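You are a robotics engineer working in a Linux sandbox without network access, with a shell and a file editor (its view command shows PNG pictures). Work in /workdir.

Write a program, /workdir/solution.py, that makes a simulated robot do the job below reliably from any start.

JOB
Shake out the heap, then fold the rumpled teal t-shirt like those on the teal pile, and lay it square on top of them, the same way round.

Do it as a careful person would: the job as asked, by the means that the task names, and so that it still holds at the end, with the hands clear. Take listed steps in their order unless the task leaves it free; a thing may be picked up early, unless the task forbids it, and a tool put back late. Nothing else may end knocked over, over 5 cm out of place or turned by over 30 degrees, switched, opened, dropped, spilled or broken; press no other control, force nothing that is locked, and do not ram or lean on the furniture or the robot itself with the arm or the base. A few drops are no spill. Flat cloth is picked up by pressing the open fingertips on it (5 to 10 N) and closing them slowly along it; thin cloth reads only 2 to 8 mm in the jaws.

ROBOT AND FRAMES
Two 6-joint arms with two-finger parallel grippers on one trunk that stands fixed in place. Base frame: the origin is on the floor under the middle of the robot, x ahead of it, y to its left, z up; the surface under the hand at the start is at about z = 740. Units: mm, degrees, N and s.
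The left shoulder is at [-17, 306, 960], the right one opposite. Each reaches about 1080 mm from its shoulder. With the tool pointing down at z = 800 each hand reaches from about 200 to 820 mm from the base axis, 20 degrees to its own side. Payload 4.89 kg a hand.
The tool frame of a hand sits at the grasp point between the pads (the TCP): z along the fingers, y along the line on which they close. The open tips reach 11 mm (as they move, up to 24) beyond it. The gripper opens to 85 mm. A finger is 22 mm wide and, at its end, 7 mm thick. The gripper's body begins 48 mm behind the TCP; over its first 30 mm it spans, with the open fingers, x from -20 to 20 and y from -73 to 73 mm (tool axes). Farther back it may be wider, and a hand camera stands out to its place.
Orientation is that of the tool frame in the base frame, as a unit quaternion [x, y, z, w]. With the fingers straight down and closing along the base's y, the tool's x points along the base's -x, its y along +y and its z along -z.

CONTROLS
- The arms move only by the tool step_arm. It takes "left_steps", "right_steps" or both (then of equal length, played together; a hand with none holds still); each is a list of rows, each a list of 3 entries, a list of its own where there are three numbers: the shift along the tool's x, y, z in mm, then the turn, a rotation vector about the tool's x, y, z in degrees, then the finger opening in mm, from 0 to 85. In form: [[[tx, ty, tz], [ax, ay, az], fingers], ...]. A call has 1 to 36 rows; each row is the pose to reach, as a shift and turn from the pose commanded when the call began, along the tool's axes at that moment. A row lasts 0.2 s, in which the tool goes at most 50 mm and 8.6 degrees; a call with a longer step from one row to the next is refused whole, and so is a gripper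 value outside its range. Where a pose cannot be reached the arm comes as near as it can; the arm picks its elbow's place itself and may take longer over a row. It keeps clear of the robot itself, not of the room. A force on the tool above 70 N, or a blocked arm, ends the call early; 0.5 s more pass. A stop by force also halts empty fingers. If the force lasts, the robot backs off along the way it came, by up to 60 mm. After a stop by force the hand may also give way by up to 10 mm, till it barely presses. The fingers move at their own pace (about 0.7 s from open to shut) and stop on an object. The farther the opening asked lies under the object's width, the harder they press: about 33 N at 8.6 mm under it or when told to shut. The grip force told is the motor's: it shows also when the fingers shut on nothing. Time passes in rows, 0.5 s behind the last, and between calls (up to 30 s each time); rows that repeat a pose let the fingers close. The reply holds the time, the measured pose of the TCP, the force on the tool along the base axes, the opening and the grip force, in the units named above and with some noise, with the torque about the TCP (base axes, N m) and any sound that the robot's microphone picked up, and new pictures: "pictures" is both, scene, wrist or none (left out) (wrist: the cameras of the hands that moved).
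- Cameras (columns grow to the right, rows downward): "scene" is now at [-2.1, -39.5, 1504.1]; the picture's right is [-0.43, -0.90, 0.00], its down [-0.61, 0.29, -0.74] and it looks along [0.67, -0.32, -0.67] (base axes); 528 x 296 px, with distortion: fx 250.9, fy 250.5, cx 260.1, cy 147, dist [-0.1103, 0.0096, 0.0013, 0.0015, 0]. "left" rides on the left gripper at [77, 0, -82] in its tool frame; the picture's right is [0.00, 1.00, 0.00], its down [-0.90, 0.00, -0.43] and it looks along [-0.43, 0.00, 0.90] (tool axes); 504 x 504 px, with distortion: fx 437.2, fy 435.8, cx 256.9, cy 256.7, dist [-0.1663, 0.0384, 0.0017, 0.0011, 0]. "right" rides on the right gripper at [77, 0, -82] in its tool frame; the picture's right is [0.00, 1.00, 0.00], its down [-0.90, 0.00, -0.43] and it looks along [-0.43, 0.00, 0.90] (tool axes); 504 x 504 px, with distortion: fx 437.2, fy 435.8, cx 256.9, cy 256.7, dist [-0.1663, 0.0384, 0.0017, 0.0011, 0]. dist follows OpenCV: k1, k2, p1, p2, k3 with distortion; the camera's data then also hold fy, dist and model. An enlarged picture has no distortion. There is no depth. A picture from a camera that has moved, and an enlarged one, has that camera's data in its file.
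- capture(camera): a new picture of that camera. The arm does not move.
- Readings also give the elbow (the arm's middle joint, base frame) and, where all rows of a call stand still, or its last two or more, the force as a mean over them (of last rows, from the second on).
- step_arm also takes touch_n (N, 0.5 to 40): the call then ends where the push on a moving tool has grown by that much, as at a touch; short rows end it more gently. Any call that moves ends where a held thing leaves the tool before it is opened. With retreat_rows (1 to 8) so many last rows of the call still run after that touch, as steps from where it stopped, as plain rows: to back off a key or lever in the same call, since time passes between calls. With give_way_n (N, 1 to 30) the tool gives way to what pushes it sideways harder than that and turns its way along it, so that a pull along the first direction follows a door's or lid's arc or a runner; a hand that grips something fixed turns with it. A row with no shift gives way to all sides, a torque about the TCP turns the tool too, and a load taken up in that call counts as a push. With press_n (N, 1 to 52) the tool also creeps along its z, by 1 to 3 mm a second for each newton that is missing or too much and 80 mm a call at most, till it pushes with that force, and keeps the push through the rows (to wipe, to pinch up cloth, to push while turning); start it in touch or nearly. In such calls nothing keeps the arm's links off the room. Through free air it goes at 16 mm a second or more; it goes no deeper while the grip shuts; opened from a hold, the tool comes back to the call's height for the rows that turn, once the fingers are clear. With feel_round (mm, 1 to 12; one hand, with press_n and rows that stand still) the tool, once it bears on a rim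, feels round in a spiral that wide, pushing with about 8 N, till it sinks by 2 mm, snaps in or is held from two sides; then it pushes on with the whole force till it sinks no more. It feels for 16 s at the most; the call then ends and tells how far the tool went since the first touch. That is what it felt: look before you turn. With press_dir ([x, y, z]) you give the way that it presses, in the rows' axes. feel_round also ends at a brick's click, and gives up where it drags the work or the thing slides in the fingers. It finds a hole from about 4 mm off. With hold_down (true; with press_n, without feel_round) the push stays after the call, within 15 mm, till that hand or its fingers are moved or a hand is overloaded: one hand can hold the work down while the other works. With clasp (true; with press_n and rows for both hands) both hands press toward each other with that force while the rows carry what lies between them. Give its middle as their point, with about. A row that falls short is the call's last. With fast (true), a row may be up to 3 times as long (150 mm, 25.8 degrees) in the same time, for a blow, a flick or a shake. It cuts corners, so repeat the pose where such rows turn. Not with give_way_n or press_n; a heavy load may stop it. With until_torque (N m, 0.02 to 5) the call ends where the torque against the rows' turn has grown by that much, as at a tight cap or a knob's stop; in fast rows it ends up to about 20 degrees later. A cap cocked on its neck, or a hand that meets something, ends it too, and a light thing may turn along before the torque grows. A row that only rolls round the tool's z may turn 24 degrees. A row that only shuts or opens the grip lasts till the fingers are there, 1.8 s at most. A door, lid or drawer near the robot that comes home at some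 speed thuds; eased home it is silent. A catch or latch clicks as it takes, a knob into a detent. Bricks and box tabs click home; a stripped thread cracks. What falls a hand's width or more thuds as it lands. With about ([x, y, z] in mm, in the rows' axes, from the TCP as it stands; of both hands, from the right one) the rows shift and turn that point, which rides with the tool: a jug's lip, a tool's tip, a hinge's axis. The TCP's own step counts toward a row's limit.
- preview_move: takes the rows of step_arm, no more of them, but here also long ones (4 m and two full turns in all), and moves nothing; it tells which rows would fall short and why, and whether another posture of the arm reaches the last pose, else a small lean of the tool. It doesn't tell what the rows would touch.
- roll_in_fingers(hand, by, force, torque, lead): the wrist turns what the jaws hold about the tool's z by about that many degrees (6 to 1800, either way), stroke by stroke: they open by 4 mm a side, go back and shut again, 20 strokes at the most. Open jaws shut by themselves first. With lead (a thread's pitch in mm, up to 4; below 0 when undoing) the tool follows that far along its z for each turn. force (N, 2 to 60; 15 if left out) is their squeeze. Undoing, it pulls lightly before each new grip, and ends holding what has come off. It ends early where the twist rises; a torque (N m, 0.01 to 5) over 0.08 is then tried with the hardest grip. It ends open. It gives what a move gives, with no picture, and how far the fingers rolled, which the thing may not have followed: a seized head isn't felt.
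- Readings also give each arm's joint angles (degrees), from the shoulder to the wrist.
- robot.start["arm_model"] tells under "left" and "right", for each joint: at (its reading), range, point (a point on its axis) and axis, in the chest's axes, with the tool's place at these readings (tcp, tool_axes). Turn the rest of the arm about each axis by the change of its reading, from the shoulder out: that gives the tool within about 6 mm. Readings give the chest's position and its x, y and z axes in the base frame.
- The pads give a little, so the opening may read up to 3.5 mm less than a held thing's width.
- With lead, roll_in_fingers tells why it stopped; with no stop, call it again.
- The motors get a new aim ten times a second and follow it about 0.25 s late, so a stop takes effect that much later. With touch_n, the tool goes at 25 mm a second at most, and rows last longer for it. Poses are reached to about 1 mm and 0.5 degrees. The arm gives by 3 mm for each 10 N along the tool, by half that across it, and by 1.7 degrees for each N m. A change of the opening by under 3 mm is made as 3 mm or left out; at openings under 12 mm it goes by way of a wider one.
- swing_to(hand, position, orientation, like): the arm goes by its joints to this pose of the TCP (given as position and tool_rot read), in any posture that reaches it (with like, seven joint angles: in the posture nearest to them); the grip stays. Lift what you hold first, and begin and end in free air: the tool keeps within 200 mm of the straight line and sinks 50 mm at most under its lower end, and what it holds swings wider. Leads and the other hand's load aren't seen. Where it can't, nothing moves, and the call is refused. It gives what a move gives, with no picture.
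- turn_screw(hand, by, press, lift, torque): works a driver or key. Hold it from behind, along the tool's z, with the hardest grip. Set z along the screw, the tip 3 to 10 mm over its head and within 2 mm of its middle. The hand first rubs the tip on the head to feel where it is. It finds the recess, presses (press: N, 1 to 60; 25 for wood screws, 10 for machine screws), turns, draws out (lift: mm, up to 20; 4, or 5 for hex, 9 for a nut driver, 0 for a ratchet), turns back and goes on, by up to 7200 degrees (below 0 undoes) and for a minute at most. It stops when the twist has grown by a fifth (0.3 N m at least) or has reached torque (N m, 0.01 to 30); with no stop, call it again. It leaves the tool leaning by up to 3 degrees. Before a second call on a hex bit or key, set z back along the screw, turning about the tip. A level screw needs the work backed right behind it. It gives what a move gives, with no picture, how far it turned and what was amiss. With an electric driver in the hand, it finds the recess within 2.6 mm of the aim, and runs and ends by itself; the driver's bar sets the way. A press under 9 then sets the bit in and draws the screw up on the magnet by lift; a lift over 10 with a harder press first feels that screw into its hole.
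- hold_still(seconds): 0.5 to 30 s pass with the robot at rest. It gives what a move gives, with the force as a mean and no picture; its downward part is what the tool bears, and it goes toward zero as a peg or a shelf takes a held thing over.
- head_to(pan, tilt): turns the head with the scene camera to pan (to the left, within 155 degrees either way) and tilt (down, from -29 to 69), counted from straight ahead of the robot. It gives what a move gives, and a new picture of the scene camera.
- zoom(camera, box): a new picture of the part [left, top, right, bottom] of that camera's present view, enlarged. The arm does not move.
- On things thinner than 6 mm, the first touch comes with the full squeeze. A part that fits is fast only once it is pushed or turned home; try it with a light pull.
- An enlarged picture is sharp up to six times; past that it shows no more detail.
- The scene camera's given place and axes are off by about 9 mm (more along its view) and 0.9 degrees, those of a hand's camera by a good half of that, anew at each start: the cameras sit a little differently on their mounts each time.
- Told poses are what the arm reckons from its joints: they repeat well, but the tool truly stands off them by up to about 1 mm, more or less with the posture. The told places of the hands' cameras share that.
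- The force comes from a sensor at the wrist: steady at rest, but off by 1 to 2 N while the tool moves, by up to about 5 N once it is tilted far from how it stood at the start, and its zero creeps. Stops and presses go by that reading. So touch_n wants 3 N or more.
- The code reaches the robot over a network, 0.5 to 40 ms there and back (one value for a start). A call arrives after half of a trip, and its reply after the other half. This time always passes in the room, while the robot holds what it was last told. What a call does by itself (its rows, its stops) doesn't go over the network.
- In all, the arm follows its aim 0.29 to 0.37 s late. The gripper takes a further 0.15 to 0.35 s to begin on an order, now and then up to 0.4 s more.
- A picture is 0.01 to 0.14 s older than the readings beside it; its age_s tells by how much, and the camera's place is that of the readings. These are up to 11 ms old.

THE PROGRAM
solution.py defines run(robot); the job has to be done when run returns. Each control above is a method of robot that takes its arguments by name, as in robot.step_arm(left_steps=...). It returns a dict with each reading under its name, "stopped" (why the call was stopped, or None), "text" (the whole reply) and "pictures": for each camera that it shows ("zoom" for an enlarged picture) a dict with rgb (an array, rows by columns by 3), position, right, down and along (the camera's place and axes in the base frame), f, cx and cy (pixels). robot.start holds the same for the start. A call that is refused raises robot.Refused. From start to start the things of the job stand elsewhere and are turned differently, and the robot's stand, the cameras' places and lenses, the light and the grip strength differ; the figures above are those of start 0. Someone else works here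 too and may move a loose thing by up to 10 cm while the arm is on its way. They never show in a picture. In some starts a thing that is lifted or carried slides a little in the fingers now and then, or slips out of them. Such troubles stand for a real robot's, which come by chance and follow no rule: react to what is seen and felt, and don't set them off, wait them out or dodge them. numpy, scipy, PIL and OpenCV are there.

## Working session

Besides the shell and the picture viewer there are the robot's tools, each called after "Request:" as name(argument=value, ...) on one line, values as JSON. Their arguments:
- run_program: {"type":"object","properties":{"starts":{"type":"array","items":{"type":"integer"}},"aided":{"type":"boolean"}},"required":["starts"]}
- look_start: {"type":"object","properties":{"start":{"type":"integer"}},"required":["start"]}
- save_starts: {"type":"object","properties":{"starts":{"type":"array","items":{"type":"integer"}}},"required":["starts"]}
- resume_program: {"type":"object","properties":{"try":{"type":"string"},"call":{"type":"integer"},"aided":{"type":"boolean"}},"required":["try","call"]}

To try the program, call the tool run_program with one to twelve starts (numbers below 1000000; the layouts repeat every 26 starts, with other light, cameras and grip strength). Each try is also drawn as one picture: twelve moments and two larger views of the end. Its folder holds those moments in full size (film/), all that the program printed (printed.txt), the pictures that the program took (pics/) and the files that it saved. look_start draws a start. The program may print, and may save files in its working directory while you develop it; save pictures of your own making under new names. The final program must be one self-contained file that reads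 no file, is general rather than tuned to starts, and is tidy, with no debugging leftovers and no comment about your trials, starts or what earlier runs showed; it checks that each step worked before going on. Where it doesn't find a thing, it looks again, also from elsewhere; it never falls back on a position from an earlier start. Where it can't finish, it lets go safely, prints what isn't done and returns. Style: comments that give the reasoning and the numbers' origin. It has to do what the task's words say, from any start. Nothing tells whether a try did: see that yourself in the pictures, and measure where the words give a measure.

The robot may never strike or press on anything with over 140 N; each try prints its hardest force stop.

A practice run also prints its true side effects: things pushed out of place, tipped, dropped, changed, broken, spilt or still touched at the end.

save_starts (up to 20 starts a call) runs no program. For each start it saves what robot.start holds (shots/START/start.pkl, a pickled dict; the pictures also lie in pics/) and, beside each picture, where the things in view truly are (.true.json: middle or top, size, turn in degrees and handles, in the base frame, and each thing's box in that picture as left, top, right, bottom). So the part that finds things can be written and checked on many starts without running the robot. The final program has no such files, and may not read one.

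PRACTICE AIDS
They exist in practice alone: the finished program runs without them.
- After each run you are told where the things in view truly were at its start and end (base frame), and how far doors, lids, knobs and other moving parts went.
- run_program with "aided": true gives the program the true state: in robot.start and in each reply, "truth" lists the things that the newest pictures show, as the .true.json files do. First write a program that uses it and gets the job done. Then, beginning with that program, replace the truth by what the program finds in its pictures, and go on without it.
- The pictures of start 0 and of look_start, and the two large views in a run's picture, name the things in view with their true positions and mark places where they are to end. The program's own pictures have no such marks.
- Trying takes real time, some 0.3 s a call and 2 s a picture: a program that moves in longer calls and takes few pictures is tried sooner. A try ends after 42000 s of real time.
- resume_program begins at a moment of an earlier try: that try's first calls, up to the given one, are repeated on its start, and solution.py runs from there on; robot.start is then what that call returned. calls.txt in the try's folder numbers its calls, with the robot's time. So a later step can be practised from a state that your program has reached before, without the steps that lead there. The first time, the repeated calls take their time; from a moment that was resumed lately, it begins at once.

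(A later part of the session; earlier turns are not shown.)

```bash
cd /workdir && cat dev/p1_vision.py
```

```text
"""Shake out a rumpled t-shirt, fold it like those on the pile and lay it on top of them.

Plan
  1. Take the heap by two corners, pull it taut, shake it and lay it down: the hem comes free.
  2. Take the hem and lay the shirt out face up, its collar away from the robot.
  3. For each side, lift the line of the fold till the side hangs free, and lay it back down
     on top of that side. This leaves a strip as wide as the pile, the sleeves underneath.
  4. Lift the strip where it is to be folded across, so that it hangs double, and draw it onto
     the pile with the collar half uppermost.
  5. Square it up, smooth it, and measure it against the pile; if it is not neat, begin again.
Every step ends with a look, and what is seen decides the next step; so a slip or a shirt that
someone has moved only costs a repeat. Units: mm, degrees, N; base frame.
"""
import cv2
import numpy as np
from scipy.ndimage import gaussian_filter1d, maximum_filter1d, minimum_filter1d
from scipy.optimize import least_squares
from scipy.spatial.transform import Rotation as Rot

HANDS = ('left', 'right')
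SIDE = {'left': 1, 'right': -1}          # sign of y on each hand's side
UP = np.array([0.0, 0.0, 1.0])

# The work place, measured in the scene camera's picture: a table in the corner of a room.
TABLE = 740.0
TABLE_AREA = (190, 890, -890, 590)       # x from, x to (back wall), y from, y to (left wall)

# The garment, measured lying flat.
SHIRT_WIDTH = 316.0
SHIRT_LENGTH = 428.0                     # hem to collar
ARMPIT = 255.0                           # from the hem
CUFF_SPAN = 480.0                        # with the sleeves spread; pulled taut they span 510
COLLAR_TIPS = 106                        # between the two ends of the collar, its highest points
PRINT_MIDDLE = 290.0                     # from the hem; the print covers some 3500 square mm
OPEN_SIDE = 0.44 * SHIRT_WIDTH           # a side that reaches farther from the axis is not yet folded
SHIRT_AREA = 140e3                       # of its outline, in square mm


class Setback(Exception):
    """A step did not work; the shirt has to be looked at afresh."""


def unit(degrees):
    return np.array([np.cos(np.radians(degrees)), np.sin(np.radians(degrees))])


def bearing(v):
    return float(np.degrees(np.arctan2(v[1], v[0])))


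def wrap(degrees):
    return (degrees + 180) % 360 - 180


def leftward(v):
    return np.array([-v[1], v[0]])


# ------------------------------------------------------------------------------------ seeing

class Camera:
    """One picture with its lens and its pose, corrected by the mount's error if that is known."""

    def __init__(self, pic, mount=None, clear_rows=None):
        self.rgb = pic['rgb']
        self.lens = np.array([[pic['f'], 0, pic['cx']], [0, pic.get('fy', pic['f']), pic['cy']], [0, 0, 1]])
        self.dist = np.array(pic.get('dist', [0] * 5), float)
        self.axes = np.array([pic['right'], pic['down'], pic['along']], float).T
        self.place = np.array(pic['position'], float)
        self.rows = clear_rows or len(self.rgb)      # below these, a hand camera sees its fingers
        if mount is not None:
            self.place = self.place + self.axes @ mount[:3]
            self.axes = self.axes @ Rot.from_rotvec(mount[3:], degrees=True).as_matrix()

    def pixels(self, points):
        """Columns and rows of base points; off the picture for those behind or far aside."""
        q = (points - self.place) @ self.axes
        x, y = q[..., 0] / np.maximum(q[..., 2], 1), q[..., 1] / np.maximum(q[..., 2], 1)
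        k1, k2, p1, p2, _ = self.dist
        r2 = x * x + y * y
        gain = 1 + k1 * r2 + k2 * r2 * r2
        u = self.lens[0, 2] + self.lens[0, 0] * (x * gain + 2 * p1 * x * y + p2 * (r2 + 2 * x * x))
        v = self.lens[1, 2] + self.lens[1, 1] * (y * gain + 2 * p2 * x * y + p1 * (r2 + 2 * y * y))
        return np.where(r2 < 2.5, u, -9).astype(np.float32), np.where(r2 < 2.5, v, -9).astype(np.float32)

    def slopes(self, pixels):
        """Right and down per unit of depth for these pixels, free of distortion."""
        return cv2.undistortPoints(np.asarray(pixels, float).reshape(-1, 1, 2), self.lens, self.dist)[:, 0]

    def behind(self, points, z):
        """Where the lines of sight through these points meet the level z."""
        d = points - self.place
        return (self.place + d * (z - self.place[2]) / d[..., 2:])[..., :2]


def tealness(rgb):
    """Green over red, which shade hardly changes: 0.3 to 0.45 on the cloth, about 0 on the table."""
    rgb = rgb.astype(np.float32)
    return (rgb[..., 1] - rgb[..., 0]) / (rgb[..., 1] + rgb[..., 0] + 10)


TEAL = 0.14                              # under half way: the cloth pales at its rounded edges

# Innermost and topmost point of either open fingertip in a hand camera's axes, from the gripper's size.
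FINGERTIPS = np.array([[-43.3, 36, 120.6], [-46, 21.2, 112.4], [43.3, 36, 120.6], [46, 21.2, 112.4]])
MOUNT_PLAY = np.array([3, 3, 5, 0.35, 0.35, 0.35])   # how far off a hand camera is said to sit
PIXEL = 0.0023                           # one pixel of a hand camera as a slope


def see_fingertips(pic):
    """The slopes at which the open fingertips show, and the rows above them; None if unclear."""
    cam = Camera(pic)
    rgb = cv2.GaussianBlur(cam.rgb, (0, 0), 0.8)
    if (tealness(rgb[290:420]) > TEAL).mean() > 0.01:    # the cloth's dark folds would pass for fingers
        return None
    light = rgb.max(axis=2)
    dark = light < 0.5 * np.median(light[200:290])
    dark[:290] = False                   # the tips show at about row 335, give or take 35
    labels = cv2.connectedComponents(cv2.morphologyEx(dark.astype(np.uint8), cv2.MORPH_OPEN, np.ones((5, 5))))[1]
    seen, top = [], len(rgb)
    for side, corner in ((-1, labels[440:, :60]), (1, labels[440:, -60:])):
        if not corner.any():
            return None
        rows, cols = np.nonzero(labels == np.bincount(corner[corner > 0]).argmax())
        slopes = cam.slopes(np.c_[cols, rows])
        seen += [side * np.sort(side * slopes[:, 0])[7], np.sort(slopes[:, 1])[5]]
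        top = min(top, rows.min())
    return np.array(seen), int(top) - 6


def mount_misfit(mount, seen):
    """How badly a mount error (shift, turn) explains the fingertips, and how unlikely it is."""
    q = (FINGERTIPS - mount[:3]) @ Rot.from_rotvec(mount[3:], degrees=True).as_matrix()
    expected = np.array([q[0, 0], q[1, 1], q[2, 0], q[3, 1]]) / q[:, 2]
    return np.r_[(expected - seen) / (1.5 * PIXEL), mount / MOUNT_PLAY]


class Shape:
    """A patch of teal seen from above: its outline (anticlockwise, a point each mm) and its print."""

    def __init__(self, outline, print_points, whole, cut):
        self.outline = outline
        self.print = print_points        # one point for each square mm of the white print
        self.whole = whole               # False if it runs out of the pictures
        self.cut = cut                   # for each point: the pile or a picture's edge ends the patch here
        moments = cv2.moments(outline.astype(np.float32))
        self.area = moments['m00']
        self.middle = np.array([moments['m10'], moments['m01']]) / self.area

    def bend(self, reach):
        """At each point: the inner angle between chords of that reach, and the way inward."""
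        ahead = np.roll(self.outline, -reach, axis=0) - self.outline
        back = np.roll(self.outline, reach, axis=0) - self.outline
        start = np.degrees(np.arctan2(ahead[:, 1], ahead[:, 0]))
        inner = (np.degrees(np.arctan2(back[:, 1], back[:, 0])) - start) % 360
        return inner, wrap(start + inner / 2)

    def corners(self, widest=130):
        """Corners as dicts: index, place, way inward, angle, and angle at the very tip."""
        inner, inward = self.bend(22)
        tip, _ = self.bend(7)
        both = inner + tip
        best = np.min([np.roll(both, k) for k in range(-20, 21)], axis=0)
        return [dict(index=i, place=self.outline[i], inward=inward[i], angle=inner[i], tip=tip[i])
                for i in np.nonzero((both == best) & (inner < widest) & ~maximum_filter1d(self.cut, 9, mode='wrap'))[0]]


def top_view(cams, area, z, hide=None):
    """A map of area = (x from, to, y from, to) at the level z, a pixel to the mm, and what of it was seen.

    Each spot is read from the camera that looks down on it most steeply. hide lists the corners
    of something solid, the pile, whose picture is blacked out.
    """
    xs, ys = np.arange(area[0], area[1], dtype=np.float32), np.arange(area[2], area[3], dtype=np.float32)
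    grid = np.dstack([*np.meshgrid(xs, ys), np.full((len(ys), len(xs)), z, np.float32)])
    rgb, steepest = np.zeros(grid.shape, np.float32), np.zeros(grid.shape[:2])
    for cam in cams:
        u, v = cam.pixels(grid)
        steep = (cam.place[2] - z) / np.linalg.norm(grid - cam.place, axis=2)
        use = (u > 1) & (u < cam.rgb.shape[1] - 2) & (v > 1) & (v < cam.rows - 2) & (steep > steepest)
        view = cv2.GaussianBlur(cv2.remap(cam.rgb, u, v, cv2.INTER_LINEAR, borderMode=cv2.BORDER_REPLICATE), (0, 0), 1)
        if hide is not None:
            cv2.fillConvexPoly(view, cv2.convexHull((cam.behind(hide, z) - [xs[0], ys[0]]).astype(np.int32)), (0, 0, 0))
        rgb[use], steepest[use] = view[use], steep[use]
    return rgb, steepest > 0


def shapes(cams, area, z, hide=None, least=2500):
    """The teal patches in a top view that cover at least so many square mm, the largest first."""
    rgb, seen = top_view(cams, area, z, hide)
    teal, light = tealness(rgb), rgb[..., 0]
    blue = (rgb[..., 2] - rgb[..., 1]) / (rgb[..., 2] + rgb[..., 1] + 1)
    origin = np.array([area[0], area[2]], float)
    unseen = cv2.erode(seen.astype(np.uint8), np.ones((5, 5)), borderValue=0) == 0
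    blank = cv2.dilate((rgb.max(axis=2) == 0).astype(np.uint8), np.ones((7, 7))) > 0
    mask = cv2.morphologyEx((teal > TEAL).astype(np.uint8), cv2.MORPH_OPEN, np.ones((3, 3)))
    # Where the print runs over an edge, its lines (up to 10 mm wide) must not notch the outline.
    mask = cv2.morphologyEx(mask, cv2.MORPH_CLOSE, cv2.getStructuringElement(cv2.MORPH_ELLIPSE, (15, 15)))
    found = []
    for contour in cv2.findContours(mask, cv2.RETR_EXTERNAL, cv2.CHAIN_APPROX_NONE)[0]:
        if cv2.contourArea(contour) < least:
            continue
        inside = cv2.drawContours(np.zeros_like(mask), [contour], 0, 1, -1) > 0
        if np.median((teal - blue)[inside]) < 0.18:  # the cloth gives 0.23 or more, the robot's blue caps 0.15 at most
            continue
        points = contour[:, 0].astype(float)
        if cv2.contourArea(contour, oriented=True) < 0:
            points = points[::-1]
        points = np.mean([np.roll(points, k, axis=0) for k in range(-2, 3)], axis=0)
        run = np.r_[0, np.cumsum(np.linalg.norm(np.diff(points, axis=0), axis=1))]
        outline = np.c_[[np.interp(np.arange(run[-1]), run, points[:, k]) for k in (0, 1)]].T + origin
        white = inside & (teal < TEAL) & (light > 2 * np.median(light[inside]))
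        white &= cv2.erode(inside.astype(np.uint8), np.ones((7, 7))) > 0
        cut = blank[tuple(np.round(outline - origin).astype(int).T[::-1])]
        found.append(Shape(outline, np.argwhere(white)[:, ::-1] + origin, not (inside & unseen).any(), cut))
    return sorted(found, key=lambda shape: -shape.area)


def shift_of(shape, cam, xy, z, hide, reach=20):
    """How far the shape's outline near xy lies from where it was, as a close view shows it.

    Also gives the part of the view that even then does not match. Along a straight edge nothing
    can be told, so a shift costs a little.
    """
    x, y = np.round(xy).astype(int)
    rgb, seen = top_view([cam], (x - 90, x + 91, y - 90, y + 91), z, hide)
    now = np.where(tealness(rgb) > TEAL, 1, -1) * seen
    then = np.full((181 + 2 * reach,) * 2, -1, np.float32)
    cv2.fillPoly(then, [np.round(shape.outline - [x - 90 - reach, y - 90 - reach]).astype(np.int32)], 1)
    wrong = (seen.sum() - cv2.matchTemplate(then, now.astype(np.float32), cv2.TM_CCORR)) / 2
    shifts = reach - np.indices(wrong.shape)[::-1].reshape(2, -1).T
    best = np.argmin(wrong.ravel() + 1.5 * (shifts ** 2).sum(axis=1))
    return shifts[best].astype(float), wrong.ravel()[best] / max(seen.sum(), 1)


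def around(xy, half):
    """The part of the table within half a side of xy (a little more where cloth stands up before a wall)."""
    return (int(max(xy[0] - half, TABLE_AREA[0] - 20)), int(min(xy[0] + half, TABLE_AREA[1] + 40)),
            int(max(xy[1] - half, TABLE_AREA[2])), int(min(xy[1] + half, TABLE_AREA[3] + 20)))


class Frame:
    """Axes on the table that lie along a garment: (s, w) = toward the collar, to the left of that."""

    def __init__(self, origin, along):
        self.origin = np.asarray(origin, float)
        self.along = along / np.linalg.norm(along)
        self.across = leftward(self.along)

    def of(self, xy):
        return (np.asarray(xy) - self.origin) @ np.c_[self.along, self.across]

    def at(self, s, w):
        return self.origin + s * self.along + w * self.across


def line_fit(points):
    """Slope and offset of w over s, fitted once more without the worst fifth (puckers, stray corners)."""
    fit = np.polyfit(*points.T, 1)
    off = np.abs(np.polyval(fit, points[:, 0]) - points[:, 1])
    return np.polyfit(*points[off <= np.percentile(off, 80)].T, 1)


class Oblong:
    """A folded garment's outline as an oblong: a frame at its middle, its length and its width."""

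    def __init__(self, shape, along):
        frame = Frame(shape.middle, along)
        for _ in range(3):               # turn the frame till both long edges lie evenly about it
            p = frame.of(shape.outline)
            low, high = p[:, 0].min(), p[:, 0].max()
            flanks = p[(p[:, 0] > low + 25) & (p[:, 0] < high - 45)]     # the shoulders slope over 45 mm
            left, right = line_fit(flanks[flanks[:, 1] > 0]), line_fit(flanks[flanks[:, 1] < 0])
            slope, offset = (left + right) / 2
            frame = Frame(frame.at((low + high) / 2, offset), frame.along + slope * frame.across)
        p = frame.of(shape.outline)
        self.shape, self.frame = shape, frame
        self.length, self.width = np.ptp(p[:, 0]), left[1] - right[1]
        sides = np.where(p[:, 1] > 0, p[:, 1] - np.polyval(left, p[:, 0]), np.polyval(right, p[:, 0]) - p[:, 1])
        self.overhang = sides.max()      # how far anything stands out beyond the straight sides


def find_hem(shape):
    """The two corners of the hem, in the outline's order, or None.

    The hem is the one straight edge of the body's width from which two straight sides run off at
    right angles; at the top the sleeves spoil that. Folds can look much the same, so a tucked-in
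    corner is forgiven only when nearly all of the shirt shows.
    """
    if shape.area < 0.6 * SHIRT_AREA:    # hung from the cuffs, it shows three quarters
        return None
    least, narrowest = (60, 0.8) if shape.area > 0.85 * SHIRT_AREA else (45, 0.88)       # flaws in mm, part of the width
    best, corners, count = None, shape.corners(140), len(shape.outline)
    for a in corners:
        for b in corners:
            chord = b['place'] - a['place']
            width, between = np.linalg.norm(chord), (b['index'] - a['index']) % count
            if not narrowest < width / SHIRT_WIDTH < 1.12 or between > 1.25 * SHIRT_WIDTH:
                continue
            p = Frame(a['place'], chord).of(np.roll(shape.outline, -a['index'], axis=0))
            sides = p[-130], p[(between + 130) % count] - [width, 0]     # half way up to the armpits
            flaw = np.abs(p[:between, 1]).max() + sum(abs(side[0]) for side in sides) / 2 + abs(width - SHIRT_WIDTH) / 3
            if flaw < least and min(side[1] for side in sides) > 95:
                best, least = (a['place'], b['place']), flaw
    return best


def collar_of(shape, frame):
    """The point midway between the collar's two tips, which stand out at the far end of the frame."""
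    p = frame.of(shape.outline)
    column = np.round(p[:, 1] - p[:, 1].min()).astype(int)
    top = np.full(column.max() + 1, p[:, 0].max() - 60)
    np.maximum.at(top, column, p[:, 0])
    both = gaussian_filter1d(maximum_filter1d(top, 3), 3)
    both = (both[COLLAR_TIPS:] + both[:-COLLAR_TIPS]) / 2
    return frame.at(both.max() + 2, p[:, 1].min() + np.argmax(both) + COLLAR_TIPS / 2)


def find_pleat(shape, frame):
    """How much width a pleat takes from between the collar's two sharp tips, and w midway between them."""
    p = frame.of(shape.outline)
    collar = frame.of(collar_of(shape, frame))
    angle = shape.bend(7)[0]
    sharp = (angle < 140) & (angle == minimum_filter1d(angle, 13, mode='wrap'))
    w = p[sharp & (p[:, 0] > collar[0] - 16) & (np.abs(p[:, 1] - collar[1]) < COLLAR_TIPS / 2 + 12), 1]
    return (COLLAR_TIPS - np.ptp(w), (w.max() + w.min()) / 2) if len(w) > 1 else (0, collar[1])


def find_collar(shape):
    """A frame at the collar if that points away from the robot, with the print below it; else None."""
    if len(shape.print) < 1500:
        return None
    mark = shape.print.mean(axis=0)
    frame = Frame(mark, unit(0))
    for _ in range(3):
        collar = collar_of(shape, frame)
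        frame = Frame(collar, collar - mark)
    fits = abs(np.linalg.norm(collar - mark) - (SHIRT_LENGTH - PRINT_MIDDLE)) < 20 and abs(bearing(frame.along)) < 30
    return frame if fits else None


class Spread:
    """A shape read as the shirt with its collar away from the robot, its sides open or folded under.

    The frame starts at the middle of the hem. straight tells whether the reading fits: the shirt
    lies face up at its full length, with a straight hem.
    """

    def __init__(self, shape):
        self.shape, self.straight = shape, False
        frame = Frame(shape.middle, unit(0))
        for _ in range(3):
            p = frame.of(shape.outline)
            foot = p[:, 0].min()
            # Between the hem's corners, which may be tucked in, and the sleeves.
            body = p[(p[:, 0] > foot + 60) & (p[:, 0] < foot + 0.8 * ARMPIT)]
            if min((body[:, 1] > 0).sum(), (body[:, 1] < 0).sum()) < 50:
                return
            edges = {side: line_fit(body[side * body[:, 1] > 0]) for side in (1, -1)}
            middle = np.polyval(edges[1] + edges[-1], foot) / 2
            hem = p[(p[:, 0] < foot + 60) & (np.abs(p[:, 1] - middle) < 55)]
            if len(hem) < 50:
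                return
            hem_line = line_fit(hem[:, ::-1])
            slope = np.median([edges[1][0], edges[-1][0], -hem_line[0]])
            last, frame = frame, Frame(frame.origin, frame.along + slope * frame.across)
        collar = collar_of(shape, last)
        top, axis = last.of(collar)
        # A side that is still open lies half a width from the axis, which fixes the axis best.
        waist = foot + ARMPIT / 2
        halves = {side: side * (np.polyval(edge, waist) - axis) for side, edge in edges.items()}
        aside = [axis + side * (half - SHIRT_WIDTH / 2) for side, half in halves.items() if half > OPEN_SIDE]
        along = collar - last.at(waist, np.mean(aside)) if aside else frame.along
        self.length = top - np.polyval(hem_line, axis)
        self.frame = Frame(collar - self.length * along / np.linalg.norm(along), along)
        self.reach = {side: (side * self.frame.of(shape.outline)[:, 1]).max() for side in (1, -1)}
        mark = self.frame.of(shape.print).mean(axis=0) if len(shape.print) > 1000 else np.zeros(2)
        self.straight = (abs(self.length - SHIRT_LENGTH) < 17 and abs(bearing(along)) < 20
                         and np.linalg.norm(mark - [PRINT_MIDDLE, 0]) < 35
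                         and max(halves.values()) < 0.57 * SHIRT_WIDTH and abs(hem_line[0]) < 0.15
                         and np.abs(np.polyval(hem_line, hem[:, 1]) - hem[:, 0]).max() < 10)

    def edge(self, side, s):
        """How far from the axis a side that is folded under lies at s."""
        p = self.frame.of(self.shape.outline) * [1, side]
        return np.polyval(line_fit(p[(p[:, 1] > 0) & (np.abs(p[:, 0] - self.length / 2) < 0.4 * self.length)]), s)

    def end(self, sign, w):
        """s of the shoulder (+1) or the hem (-1) just inward of w."""
        p = self.frame.of(self.shape.outline)
        return sign * (sign * p[np.abs(p[:, 1] - 0.9 * w) < 8, 0]).max()
```

```bash
cd /workdir && cat dev/p2_motion.py
```

```text
# ------------------------------------------------------------------------------------ moving

TIP = 24.0                               # nearly shut, the fingers end this far beyond the TCP
SHOULDER = {'left': np.array([60.0, 420, 960]), 'right': np.array([60.0, -420, 960])}   # on the first axes
ARM_SPAN = 805.0                         # upper arm and forearm are 817 long (the arm model), less a reserve
ARM_FOLDED = 165.0                       # what they span with the elbow at the end of its range, and a reserve


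class Pose:
    """Where the fingertips are, how the hand is turned, and its opening.

    yaw is the way that the hand's camera faces (the fingers close across it); lean is the level
    way in which the fingers point, as long as they are degrees off the vertical. A pose is one
    vector, so that poses can be blended without the wrist taking a short cut over its limit.
    """

    def __init__(self, tip, yaw, lean=(0, 0), jaw=0):
        self.v = np.array([*tip, yaw, *lean, jaw], float)
        self.tip, self.lean = self.v[:3], self.v[4:6]
        self.yaw, self.jaw = self.v[3], self.v[6]

    def but(self, xy=None, z=None, yaw=None, lean=None, jaw=None):
        return Pose([*(self.tip[:2] if xy is None else xy), self.tip[2] if z is None else z],
                    self.yaw if yaw is None else yaw, self.lean if lean is None else lean,
                    self.jaw if jaw is None else jaw)

    def raised(self, by):
        return self.but(z=self.tip[2] + by)

    def toward(self, other, part):
        v = self.v + part * (other.v - self.v)
        return Pose(v[:3], v[3], v[4:6], other.jaw)

    def rot(self):
        return (Rot.from_rotvec([self.lean[1], -self.lean[0], 0], degrees=True)
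                * Rot.from_euler('z', self.yaw, degrees=True) * Rot.from_quat([0, 1, 0, 0]))

    def tcp(self):
        return self.tip - TIP * self.rot().apply(UP)


def heading(hand, xy):
    return bearing(np.asarray(xy)[:2] - SHOULDER[hand][:2])


def wrist_yaw(hand, xy, yaw):
    """That yaw as the wrist gets to it, which turns half way round to either side of the arm's line."""
    return heading(hand, xy) + wrap(yaw - heading(hand, xy))


def wrist_point(hand, pose):
    """The end of the forearm. From the arm model: the wrist's middle lies 242 mm behind the TCP,
    134 mm inward of the arm's plane and 100 mm beyond the forearm's end."""
    along = pose.rot().apply(UP)
    middle = pose.tcp() - 242 * along - SHOULDER[hand]
    turn = bearing(middle) + SIDE[hand] * np.degrees(np.arcsin(min(1, 134 / np.hypot(*middle[:2]))))
    normal = np.r_[leftward(unit(turn)), 0]
    link = np.cross(along, normal)
    end = middle - 100 * link / np.linalg.norm(link)
    return SHOULDER[hand] + end - normal * (end @ normal)


def in_reach(hand, pose):
    """True if the arm gets there with its wrist (60 mm in radius) and hand (up to 70) clear of the walls."""
    end = wrist_point(hand, pose)
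    middle = pose.tcp() - 242 * pose.rot().apply(UP)
    camera = pose.tcp() + pose.rot().apply([77, 0, -82])
    return (ARM_FOLDED < np.linalg.norm(end - SHOULDER[hand]) < ARM_SPAN and np.hypot(*(middle - SHOULDER[hand])[:2]) > 255
            and abs(pose.yaw - heading(hand, end)) < 165 and end[1] < TABLE_AREA[3] - 65
            and max(middle[0] + 65, pose.tip[0] + 50, camera[0] + 30) < TABLE_AREA[1]
            and max(middle[1] + 65, pose.tip[1] + 50, camera[1] + 30) < TABLE_AREA[3])


def uncrossed(left, right):
    """True if the arms, seen from above, keep a wrist's width apart at these places, and more than if they swapped."""
    def gap(*places):
        a, b = (np.linspace(SHOULDER[hand][:2], xy, 40) for hand, xy in zip(HANDS, places))
        return np.linalg.norm(a[:, None] - b, axis=2).min()
    return gap(left, right) > max(100, gap(right, left) - 30)


def reaching(hand, pose):
    """The pose, with the fingers pointed away from the shoulder or toward it as far as the arm's reach asks."""
    outward = unit(heading(hand, pose.tip))
    for _ in range(20):
        span = np.linalg.norm(wrist_point(hand, pose) - SHOULDER[hand])
        if span > ARM_SPAN:
            pose = pose.but(lean=pose.lean + 2 * outward)
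        elif span < ARM_FOLDED or np.hypot(*(pose.tcp() - 242 * pose.rot().apply(UP) - SHOULDER[hand])[:2]) < 255:
            pose = pose.but(lean=pose.lean - 2 * outward)
    return pose


def span_of(poses):
    return np.linalg.norm(poses['left'].tip - poses['right'].tip)


def wheel(start, goal):
    """Stages for both hands on which the line between them turns; on straight ways they would close in."""
    stages = []
    for part in (1 / 3, 2 / 3, 1):
        poses = {hand: start[hand].toward(goal[hand], part) for hand in HANDS}
        lack = (1 - part) * span_of(start) + part * span_of(goal) - span_of(poses)
        apart = lack / 2 * unit(bearing(poses['left'].tip - poses['right'].tip))
        stages.append({hand: reaching(hand, pose.but(xy=pose.tip[:2] + SIDE[hand] * apart)) for hand, pose in poses.items()})
    return stages


class Arms:
    """Moves the hands through poses given in the base frame."""

    def __init__(self, robot):
        self.robot = robot
        self.reply = robot.start
        self.pose = {hand: self.measured(hand, min(self.opening(hand), 85) if self.opening(hand) > 15 else 0) for hand in HANDS}

    def measured(self, hand, jaw):
        rot = Rot.from_quat(self.reply[hand + '_tool_rot'])
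        along = rot.apply(UP)
        lean = np.degrees(np.arccos(np.clip(-along[2], -1, 1))) * unit(bearing(along))
        yaw = bearing((Rot.from_rotvec([-lean[1], lean[0], 0], degrees=True) * rot).apply([-1, 0, 0]))
        tip = self.reply[hand + '_position'] + TIP * along
        return Pose(tip, wrist_yaw(hand, tip, yaw), lean, jaw)

    def opening(self, hand):
        return self.reply[hand + '_opening']

    def holds(self, hand):
        return self.pose[hand].jaw == 0 and self.opening(hand) > 0.5     # one ply reads 0.7 mm, empty jaws 0

    def bite(self, hand):
        """The thickness of the cloth in the jaws, which a squeeze of 33 N makes 1 mm less."""
        return self.opening(hand) + self.reply[hand + '_grasp_force'] / 33 if self.holds(hand) else 0

    def steps(self, hand, poses):
        """The poses as the robot takes them: shifts and turns in the hand's present axes."""
        back, tcp = self.pose[hand].rot().inv(), self.pose[hand].tcp()
        turns = np.array([(back * p.rot()).as_rotvec(degrees=True) for p in poses])
        for last, turn in zip(turns, turns[1:]):
            if np.linalg.norm(turn - last) > 180:    # past half a turn the vector flips, and would lead the other way round
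                turn *= 1 - 360 / np.linalg.norm(turn)
        return [[back.apply(p.tcp() - tcp).tolist(), turn.tolist(), float(p.jaw)] for p, turn in zip(poses, turns)]

    def can_pass(self, stages):
        """Asks the robot, without moving, whether the arms get through these stages clear of each other and of their stops."""
        stages, count = [self.pose] + stages, 36 // len(stages)
        rows = {hand + '_steps': self.steps(hand, [a[hand].toward(b[hand], (k + 1) / count) for a, b in zip(stages, stages[1:]) for k in range(count)])
                for hand in HANDS}
        text = self.robot.preview_move(**rows)['text']
        return 'would meet' not in text and 'at its end' not in text

    def play(self, rows, look=False, **options):
        """Runs one pose a row for each hand given. Raises Setback if they don't get there."""
        count = len(next(iter(rows.values())))
        for first in range(0, count, 36):
            call = dict(options, **{hand + '_steps': self.steps(hand, poses[first:first + 36]) for hand, poses in rows.items()})
            if look and first + 36 >= count:
                call['pictures'] = 'wrist'
            self.reply = self.robot.step_arm(**call)
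            short = False
            for hand, poses in rows.items():
                aim = poses[first:first + 36][-1]
                jaw = self.pose[hand].jaw if self.reply['stopped'] else aim.jaw
                got = self.measured(hand, jaw)
                off = np.linalg.norm(got.tip - aim.tip)
                if 'press_n' in options:             # the aim now lies deeper: 3 mm for 10 N
                    self.pose[hand] = aim.but(z=got.tip[2] - 0.3 * max(0, self.reply[hand + '_ft_force'][2]))
                else:
                    self.pose[hand] = got if self.reply['stopped'] or off > 12 else aim
                    short |= off > 12
            if self.reply['stopped'] and 'touch_n' in options:
                return
            if self.reply['stopped'] or short:
                raise Setback(self.reply['stopped'] or 'an arm fell short')

    def move(self, paths, stride=47.0, look=False, **options):
        """Goes through each hand's poses in straight lines, the hands in step, stride mm a row at most."""
        paths = {hand: path if isinstance(path, list) else [path] for hand, path in paths.items()}
        rows, at = {hand: [] for hand in paths}, dict(self.pose)
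        for goals in zip(*paths.values()):
            count = 1
            for hand, goal in zip(paths, goals):
                turn = abs(goal.yaw - at[hand].yaw), np.linalg.norm(goal.lean - at[hand].lean)
                count = max(count, np.linalg.norm(goal.tip - at[hand].tip) / stride, np.hypot(*turn) / 8)
            count = int(np.ceil(count))
            for hand, goal in zip(paths, goals):
                rows[hand] += [at[hand].toward(goal, (k + 1) / count) for k in range(count)]
                at[hand] = goal
        if look:                         # a picture may be 0.14 s old: be at rest by then
            for hand in paths:
                rows[hand].append(at[hand])
        self.play(rows, look, **options)
```

```bash
cd /workdir && sed -n 1,350p dev/p3_job.py
```

```text
# ------------------------------------------------------------------------------------ the job

SURVEY_HEIGHT = 350.0                    # of the tips: the cameras are then 430 up and together see the whole shirt
HOVER = 75.0                             # of the tips, for a close look before a pinch
PINCH_FORCE = 6.0                        # within the 5 to 10 N that flat cloth asks for
SMOOTH_FORCE = 3.0                       # the least that the wrist feels reliably; more would drag the plies beneath
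TWO_PLIES = 3.25                         # a thinner bite has missed the back, which would buckle up inside the shirt
FOUR_PLIES = 5.9                         # a thinner bite of the strip has missed a flap, which would swing out
# A pinch gathers the cloth between the open fingertips. It has to take every ply that lies there,
# so the opening grows with their number and where no seam joins them; too wide a one leaves a pucker.
CORNER_JAW, SHOULDER_JAW, HEM_JAW, STRIP_JAW = 24.0, 30.0, 38.0, 56.0
BESIDE_COLLAR = COLLAR_TIPS / 2 + 4
ABOVE_FLAPS = 24.0                       # below the collar's tips: a pinch there misses the shoulders that are folded under
ON_CHEST = 55.0                          # likewise: on the pile, the lower half of the shirt gives a pinch its footing there
FROM_EDGE, FROM_CORNER = 17.0, 36.0      # of a pinch on the hem: the whole finger is on cloth, and tucks no corner in
CORNER_INSET = 13.0                      # from a right-angled corner: both open fingertips stand on cloth

# Ways of both hands along the lane, as (x, height). The cloth trails behind them.
SHAKE_AT = (560, 440)                    # the shirt, 428 long, hangs clear of the table
LAY_AWAY = ((450, 400), (470, 320), (760, 40), (800, 8))     # from the cuffs, 330 above the hem
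LAY_NEAR = ((310, 445), (330, 400), (670, 40), (715, 8))     # from the collar or a side, all within easy reach
# From the hem: a first, low pass spreads the sleeves; in the second the collar just leaves the table and unfolds.
LAY_TOWARD = ((730, 290), (560, 290), (350, 30), (650, 260), (745, 425), (745, 385), (640, 335), (360, 30), (310, 5))
# From the hem, a quarter turned, as (x, height, left of the lane). It ends straight before the robot, where either hand may be the far one.
LAY_ASIDE = ((450, 425, 150), (450, 370, 150), (460, 280, 110), (515, 30, -105), (520, 5, -145))

# Far off points that tell the way to a corner of the shirt once it is laid down.
HUNG_LOWEST = (-3000, 0)                 # toward the robot
CUFFS = ((550, 3000), (550, -3000))      # to either side, when the collar points away

# By one hand, as (x, height, from the lane toward that hand): a diagonal of the shirt is 515 long.
TRAIL = ((330, 520, -100), (345, 430, -90), (700, 40, 130), (760, 8, 160))

# Lifting a side: (inward, up) at the top. Side and sleeve, 150 mm, must hang free; for the second
# side no more than the strip's width may leave the table, or the first would fall open.
FIRST_LIFT, SECOND_LIFT = (175, 200), (152, 168)
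# A fold is round, and it rolls outward by some 5 mm whenever it leaves the table. So the first is
# pinched inside the pile's edge, and the second less than the pile's width from where the first lies.
# Much less would not do: at a width of 158 mm the two flaps would meet.
FIRST_INSET, SECOND_INSET = 7.5, 4.0
TAPER = 5.5                              # of each side toward the hem, so that the hem half stays hidden if it lands askew
FROM_HEM, FROM_SHOULDER = 16.0, 26.0     # of those pinches: half a finger and 5 mm, and more where the shoulder slopes
STRETCH = 7.0                            # the hands part by this much, or the fold would sag and lie wavy
STRIP_SPREAD = 54.0                      # of the pinches from the strip's middle: amid the flaps, the wrists just clear
TOE_IN = 12.0                            # fingers that point inward keep the hanging flaps from swinging out
LEAST_TOE_IN = 5.0                       # parts the wrists by 40 mm, which they need close to the right shoulder
# Drawing the hanging strip onto the pile, as (way still to go, height) in parts of its hanging length.
# Its ends first dip behind the pile, whose edge bends them the right way; a deep dip would drag the pile.
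DRAW = ((1.3, 0.9), (1.0, 0.75), (0.74, 0.59), (0.44, 0.39), (0.15, 0.19))
PACKET = 30.0                            # thickness of the shirt when folded
TOLERANCE, STICKING_OUT = 25.0, 15.0     # as the job has them
STRIP_TOLERANCE = 18.0                   # for its width and its collar's place; the last fold may add to either
WIDENING = 4.0                           # the least that the strip's folds roll outward while it hangs
PILE_RIM = 2.0                           # of the pile's rounded edge, which pales against the board and is not outlined
SLACK = 10.5                             # a smooth collar, being curved, may lie this much narrower than it is
ROUNDS = 50                              # of looking and doing; the job takes eight if nothing goes wrong


class Job:
    def __init__(self, robot):
        self.robot = robot
        self.arms = Arms(robot)
        self.mount = {hand: np.zeros(6) for hand in HANDS}
        self.clear_rows = {hand: 295 for hand in HANDS}
        self.fingertips = None           # for each hand, where its camera saw them
        self.pile = None                 # an Oblong
        self.pile_top = None
        self.lane = None                 # y of the middle of the shirt when laid out
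        self.tried = []                  # the names of the steps begun so far
        self.shaken = False
        self.laid_out = False            # by the hem, and not let hang since: no sleeve can be hidden beneath it
        self.aims = None                 # two points toward which the best corners to take lie
        self.missed = []                 # the places of corners that were tried since the shirt was last lifted
        self.near_pile = False           # the shirt was last held over the pile
        self.on_pile = False

    # ---- looking

    def hand_camera(self, hand):
        return Camera(self.arms.reply['pictures'][hand], self.mount[hand], self.clear_rows[hand])

    def pile_block(self, margin):
        """The corners of the pile, widened by a margin."""
        pile = self.pile
        return np.array([[*pile.frame.at(s * (pile.length / 2 + margin), w * (pile.width / 2 + margin)), z]
                         for s in (-1, 1) for w in (-1, 1) for z in (TABLE, self.pile_top + 3)])

    @staticmethod
    def over(xy, yaw, ahead, z):
        """The pose at height z from which xy lies so far ahead of the camera, which rides 77 mm behind the tips."""
        return Pose([*(xy - (ahead - 77) * unit(yaw)), z], yaw, jaw=CORNER_JAW)

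    def stand_clear(self, hands=HANDS):
        """Hands open, high and to the sides, where neither arm hides the table from the head."""
        poses = {'left': Pose([450, 300, 1050], 0, jaw=85), 'right': Pose([450, -400, 1100], 0, jaw=85)}
        self.arms.move({hand: poses[hand] for hand in hands})

    def from_head(self, z, hide=None, wanted=lambda shape: True):
        """Teal shapes on the table as the head sees them: straight ahead, else to either side."""
        self.stand_clear()
        for pan in (0, -35, 35):
            self.robot.head_to(pan=pan, tilt=50)
            pic = self.robot.zoom(camera='scene', box=[70, 50, 470, 275])['pictures']['zoom']
            area = (TABLE_AREA[0], TABLE_AREA[1] + 100, *TABLE_AREA[2:])
            found = [shape for shape in shapes([Camera(pic)], area, z, hide) if wanted(shape)]
            if found:
                return found
        return []

    def calibrate_hands(self):
        """A first guess at how each hand camera sits, from where it sees the open fingertips."""
        self.fingertips = {}
        for left, right in (((450, 300), (450, -40)), ((520, 250), (450, -740)), ((600, 300), (600, -40))):     # till bare table lies behind them
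            self.arms.move({'left': Pose([*left, 1020], 0, jaw=85), 'right': Pose([*right, 1020], 0, jaw=85)}, look=True)
            for hand in set(HANDS) - set(self.fingertips):
                found = see_fingertips(self.arms.reply['pictures'][hand])
                fit = found and least_squares(mount_misfit, np.zeros(6), args=(found[0],))
                if fit and fit.cost < 15:
                    self.fingertips[hand], self.clear_rows[hand] = found
                    self.mount[hand] = fit.x
            if len(self.fingertips) == 2:
                break

    def find_pile(self):
        """Finds the pile from the head, then measures it with the right hand's camera.

        Its print, seen from several sides, also gives its height and the last of the cameras' errors.
        """
        rough_top = TABLE + 45           # a board and two folded shirts; only a first guess
        printed = self.from_head(rough_top, wanted=lambda shape: len(shape.print) > 300)
        if not printed:
            raise Setback('the pile is not in sight')
        # Should the loose shirt show its print too, the pile is the more compact of the two.
        mark = max(printed, key=lambda shape: shape.area / len(shape.outline) ** 2).print.mean(axis=0)
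        views = []
        for hand, yaw, ahead, height in (('right', 0, 115, 300), ('right', 90, 60, 300), ('right', 90, 170, 300), ('left', -65, 150, 235)):
            pose = self.over(mark, yaw, ahead, rough_top + height)
            if hand == 'left':
                self.arms.move({'right': Pose([430, -680, 1050], 60, jaw=CORNER_JAW), 'left': Pose([420, 50, 1020], yaw, jaw=CORNER_JAW)})
            if in_reach(hand, pose):
                self.arms.move({hand: pose}, look=True)
                views.append((hand, self.arms.reply['pictures'][hand]))
        self.arms.move({'left': Pose([450, 100, 1000], -45, jaw=CORNER_JAW)})
        self.pile_top = self.calibrate(views, mark, rough_top)
        self.pile = self.measure_pile([Camera(pic, self.mount[hand], self.clear_rows[hand]) for hand, pic in views if hand == 'right'], mark)
        # The right sleeve is to lie 20 mm clear of the pile, the left hand to keep off the wall.
        self.lane = float(np.clip(self.pile_block(20)[:, 1].max() + CUFF_SPAN / 2, 100, 160))

    def calibrate(self, views, mark, z):
        """Fits both mounts and the print's place to all views of the print; returns its height."""
        cams = [Camera(pic, self.mount[hand], self.clear_rows[hand]) for hand, pic in views]
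        x, y = mark.astype(int)
        patch = tealness(top_view(cams[:1], (x - 45, x + 46, y - 45, y + 46), z)[0])
        sights = []
        for cam, (hand, pic) in zip(cams, views):
            match = cv2.matchTemplate(tealness(top_view([cam], (x - 75, x + 76, y - 75, y + 76), z)[0]), patch, cv2.TM_CCOEFF_NORMED)
            _, quality, _, shift = cv2.minMaxLoc(cv2.resize(match, None, fx=5, fy=5, interpolation=cv2.INTER_CUBIC))
            if quality > 0.6:
                q = (np.r_[(np.array(shift) - 2) / 5 - 30 + [x, y], z] - cam.place) @ cam.axes
                sights.append((hand, pic, q[:2] / q[2]))
        if len(sights) < 3:
            raise Setback('the print on the pile could not be followed from view to view')

        def misfit(v):
            mounts = dict(zip(HANDS, v[:12].reshape(2, 6)))
            parts = [mount_misfit(mounts[h], self.fingertips[h]) if h in self.fingertips else mounts[h] / MOUNT_PLAY for h in HANDS]
            for hand, pic, slopes in sights:
                cam = Camera(pic, mounts[hand])
                q = (v[12:] - cam.place) @ cam.axes
                parts.append((q[:2] / q[2] - slopes) / PIXEL)
            return np.concatenate(parts)

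        fit = least_squares(misfit, np.r_[self.mount['left'], self.mount['right'], x, y, z])
        if fit.cost > 40:                # some 13 terms are spare, so an honest fit leaves about 7
            self.fingertips = {}         # they may have been misread, and the print alone will do
            raise Setback('the views of the pile disagree')
        self.mount = dict(zip(HANDS, fit.x[:12].reshape(2, 6)))
        return fit.x[14]

    def measure_pile(self, cams, near):
        """The pile's outline, which its rounded edges put some 8 mm under its top."""
        found = [s for s in shapes(cams, around(near, 220), self.pile_top - 8) if s.whole and len(s.print) > 300]
        if not found:
            raise Setback('the pile is not wholly in view')
        shape = min(found, key=lambda s: np.linalg.norm(s.middle - near))
        box = cv2.boxPoints(cv2.minAreaRect(shape.outline.astype(np.float32)))
        pile = Oblong(shape, max(box[1] - box[0], box[2] - box[1], key=np.linalg.norm).astype(float))
        if pile.overhang > 25:
            raise Setback('something lies against the pile')
        # The print is on the chest, some 25 mm off the middle and away from the collar.
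        return Oblong(shape, -pile.frame.along) if pile.frame.of(shape.print)[:, 0].mean() > 0 else pile

    def look_down_on_pile(self):
        """The right hand's camera plumb over the pile, where the height of an edge hardly shifts it."""
        frame = self.pile.frame
        # This lean aims the part of the picture above the fingers straight down; it then takes in 250 mm or more.
        view = Pose([*frame.at(0, 51), self.pile_top + 330], bearing(frame.across), -13 * frame.across, CORNER_JAW)
        self.arms.move({'left': Pose([450, 130, 1000], -70, jaw=CORNER_JAW), 'right': reaching('right', view)}, look=True)
        return self.hand_camera('right')

    def survey(self, xy, z=3):
        """The shirt about xy, each half seen from above by one hand; z is the height of its edges."""
        for _ in range(2):
            xy = np.clip(xy, [400, -150], [650, 220])        # where both hands get above it
            self.arms.move({hand: reaching(hand, self.over(xy, -90 * SIDE[hand], 240, TABLE + SURVEY_HEIGHT)) for hand in HANDS}, look=True)
            found = shapes([self.hand_camera(hand) for hand in HANDS], around(xy, 340), TABLE + z, self.pile_block(8))
            if not found:
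                raise Setback('the shirt is not where it was laid')
            if found[0].whole:
                break
            xy = (found[0].outline.min(axis=0) + found[0].outline.max(axis=0)) / 2
        return found[0]

    def find_shirt(self):
        """The loose shirt wherever it lies: first from the head, then from above."""
        found = self.from_head(TABLE + 25, self.pile_block(25))
        if not found:
            self.on_pile = self.near_pile            # the one place where it can't be told from the other shirts
            raise Setback('the shirt is not in sight')
        xy = found[0].middle
        if xy[1] > -170:
            return self.survey(xy)
        # The left hand doesn't reach so far; meanwhile it comes as near as it may.
        view = reaching('right', self.over(xy, 0, 105, TABLE + 345))
        self.arms.move({'right': view, 'left': Pose([480, max(60, xy[1] + 330), 950], -55, jaw=CORNER_JAW)}, look=True)
        found = shapes([self.hand_camera('right')], around(xy, 330), TABLE + 3, self.pile_block(8))
        if not found:
            raise Setback('the shirt is not where the head saw it')
        return found[0]

    # ---- taking hold and letting go

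    @staticmethod
    def pinch_pose(hand, xy, yaws, jaw):
        """The pose that sets both fingertips down at xy, leaning no more than the arm's reach asks; or None."""
        yaws = [wrist_yaw(hand, xy, yaw) for yaw in yaws]
        for tilt in range(0, 37, 4):
            for yaw in yaws:
                for lean in (tilt, -tilt):
                    # A leaning finger, 22 mm wide, stands on the edge that is nearer the wrist.
                    pose = Pose([*(xy + np.clip(lean / 2, -5, 5) * unit(yaw)), TABLE + 11 * np.sin(np.radians(tilt))],
                                yaw, lean * unit(yaw), jaw)
                    if in_reach(hand, pose) and in_reach(hand, pose.raised(HOVER)):
                        return pose
        return None

    def corner_pose(self, hand, corner):
        inward = corner['inward']
        return self.pinch_pose(hand, corner['place'] + CORNER_INSET * unit(inward), (inward, inward + 180), CORNER_JAW)

    def take_corners(self, corners):
        """Pinches up a corner of the heap with each hand given, after a close look at it."""
        poses = {hand: self.corner_pose(hand, corner) for hand, corner in corners.items()}
        self.missed += [corner['place'] for corner in corners.values()]
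        self.arms.move({hand: [pose.raised(130), pose.raised(HOVER)] for hand, pose in poses.items()}, look=True)   # over the heap
        for hand, corner in corners.items():
            place = corner['place']
            seen = shapes([self.hand_camera(hand)], around(place, 70), TABLE + 3, self.pile_block(8), least=400)
            near = [c['place'] - place for shape in seen for c in shape.corners(150)
                    if np.linalg.norm(c['place'] - place) < 22 and abs(wrap(c['inward'] - corner['inward'])) < 50]
            # Else the nearest edge will do: one that stands 40 mm high shifts by up to 30 from view to view.
            near = near or [step for shape in seen for step in shape.outline - place if np.linalg.norm(step) < 30]
            if not near:
                raise Setback('the heap has moved')
            poses[hand] = poses[hand].but(xy=poses[hand].tip[:2] + min(near, key=np.linalg.norm))
        self.pinch(poses, 2, least=0.5, firm=True)

    def take(self, shape, poses, thickness, least=TWO_PLIES, firm=False):
        """Pinches a flat shape at these poses, put right by a close look."""
        if None in poses.values():
            raise Setback('the shirt lies out of reach')
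        self.arms.move({hand: pose.raised(HOVER) for hand, pose in poses.items()}, look=True)
        for hand, pose in poses.items():
            shift, wrong = shift_of(shape, self.hand_camera(hand), pose.tip[:2], TABLE + thickness, self.pile_block(8))
            if wrong > 0.16 or np.abs(shift).max() > 17:     # the height of a fold alone spoils less than half as much
                raise Setback('the shirt has moved')
            poses[hand] = pose.but(xy=pose.tip[:2] + shift)
        self.pinch(poses, thickness, least, firm)

    def pinch(self, poses, thickness, least, firm):
        """Sets the open fingertips on cloth of that thickness, presses, and shuts them along it.

        A hand whose bite is then thinner than least tries again with a wider opening.
        """
        arms, todo = self.arms, dict(poses)
        for attempt in range(3):
            arms.move({hand: [pose.raised(thickness + 14), pose.raised(thickness + 1)] for hand, pose in todo.items()})
            arms.play({hand: [arms.pose[hand]] * 3 + [arms.pose[hand].but(jaw=0)] for hand in todo}, press_n=PINCH_FORCE)
            for _ in range(2 if firm else 0):        # jaws that stalled on the soft ridge bite once more
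                slack = [hand for hand in todo if arms.reply[hand + '_grasp_force'] < 10]
                if slack:
                    arms.play({hand: [arms.pose[hand].but(jaw=jaw) for jaw in (max(8, arms.opening(hand) + 3.5), 0)] for hand in slack})
            todo = {hand: pose.but(jaw=pose.jaw + 6) for hand, pose in todo.items() if arms.bite(hand) < least}
            if not todo or attempt == 2 or (attempt and all(arms.holds(hand) for hand in todo)):
                break
            self.let_go(todo, max(pose.jaw for pose in todo.values()))
        self.check_hold(poses)
        self.aims, self.missed = None, []

    def check_hold(self, hands):
        for hand in hands:
            if not self.arms.holds(hand):
                raise Setback('the %s hand holds no cloth' % hand)

    def follow(self, stages, **options):
        """Carries the cloth through these stages, each a pose for every hand that holds it."""
        self.arms.move({hand: [stage[hand] for stage in stages] for hand in stages[0]}, **options)
        self.check_hold(stages[0])

    def let_go(self, hands, jaw):
        """Opens, gives the fingers two rows to do so, and lifts them out."""
        opened = {hand: self.arms.pose[hand].but(jaw=jaw) for hand in hands}
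        self.arms.move({hand: [pose, pose.raised(15), pose.raised(60)] for hand, pose in opened.items()})

    def sweep_off(self, beyond):
        """Opens and leaves by these poses beyond the fold, so that the trailing finger tips the pinched ridge over."""
        paths = {}
        for hand, goal in beyond.items():
            pose = self.arms.pose[hand].but(jaw=goal.jaw)
            paths[hand] = [pose, pose.raised(2), pose.raised(4), goal.raised(6), reaching(hand, goal.raised(60))]
        self.arms.move(paths, stride=25)

    def pair(self, x, z, span, yaw=0, left=0, turn=0):
        """Both hands span apart across the lane, their cameras turned outward by yaw; or left of it, and turned as one."""
        frame = Frame([x, self.lane + left], unit(turn))
        lean = (np.clip((x - 740) / 5, 0, 15), 0)            # keeps the wrists off the back wall
        return {hand: reaching(hand, Pose([*frame.at(0, SIDE[hand] * span / 2), TABLE + z], turn - yaw * SIDE[hand], lean)) for hand in HANDS}

    def trail(self, hand):
        """Lifts the shirt clear by one hand and lays it down drawn out, so that a corner lies at its far end."""
        stages = [reaching(hand, self.arms.pose[hand].but(z=TABLE + 400))] + [self.pair(x, z, 2 * y, 45)[hand] for x, z, y in TRAIL]
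        self.follow([{hand: pose} for pose in stages])
        self.let_go([hand], CORNER_JAW)
        self.aims, self.laid_out, self.near_pile = (stages[-1].tip[:2], HUNG_LOWEST), False, False

    def put_down(self, gently):
        """Empties the hands and lifts them. If gently, cloth that is in the air is laid down first."""
        arms = self.arms
        keep = [hand for hand in HANDS if gently and arms.holds(hand) and arms.pose[hand].tip[2] > TABLE + 40][:1]
        free = {hand: pose.but(jaw=40) for hand, pose in arms.pose.items() if hand not in keep}
        # Up; apart too where the hands are close, and forward where a shoulder would be in the way.
        apart = np.clip(300 - span_of(arms.pose), 0, 100) / 2
        arms.move({hand: [pose] * 3 + [reaching(hand, pose.but(xy=(max(pose.tip[0], 400), pose.tip[1] + SIDE[hand] * apart), z=max(pose.tip[2], TABLE + 220)))]
                   for hand, pose in free.items()})
        self.stand_clear(free)
        if keep:
            self.trail(keep[0])
            self.stand_clear()
```

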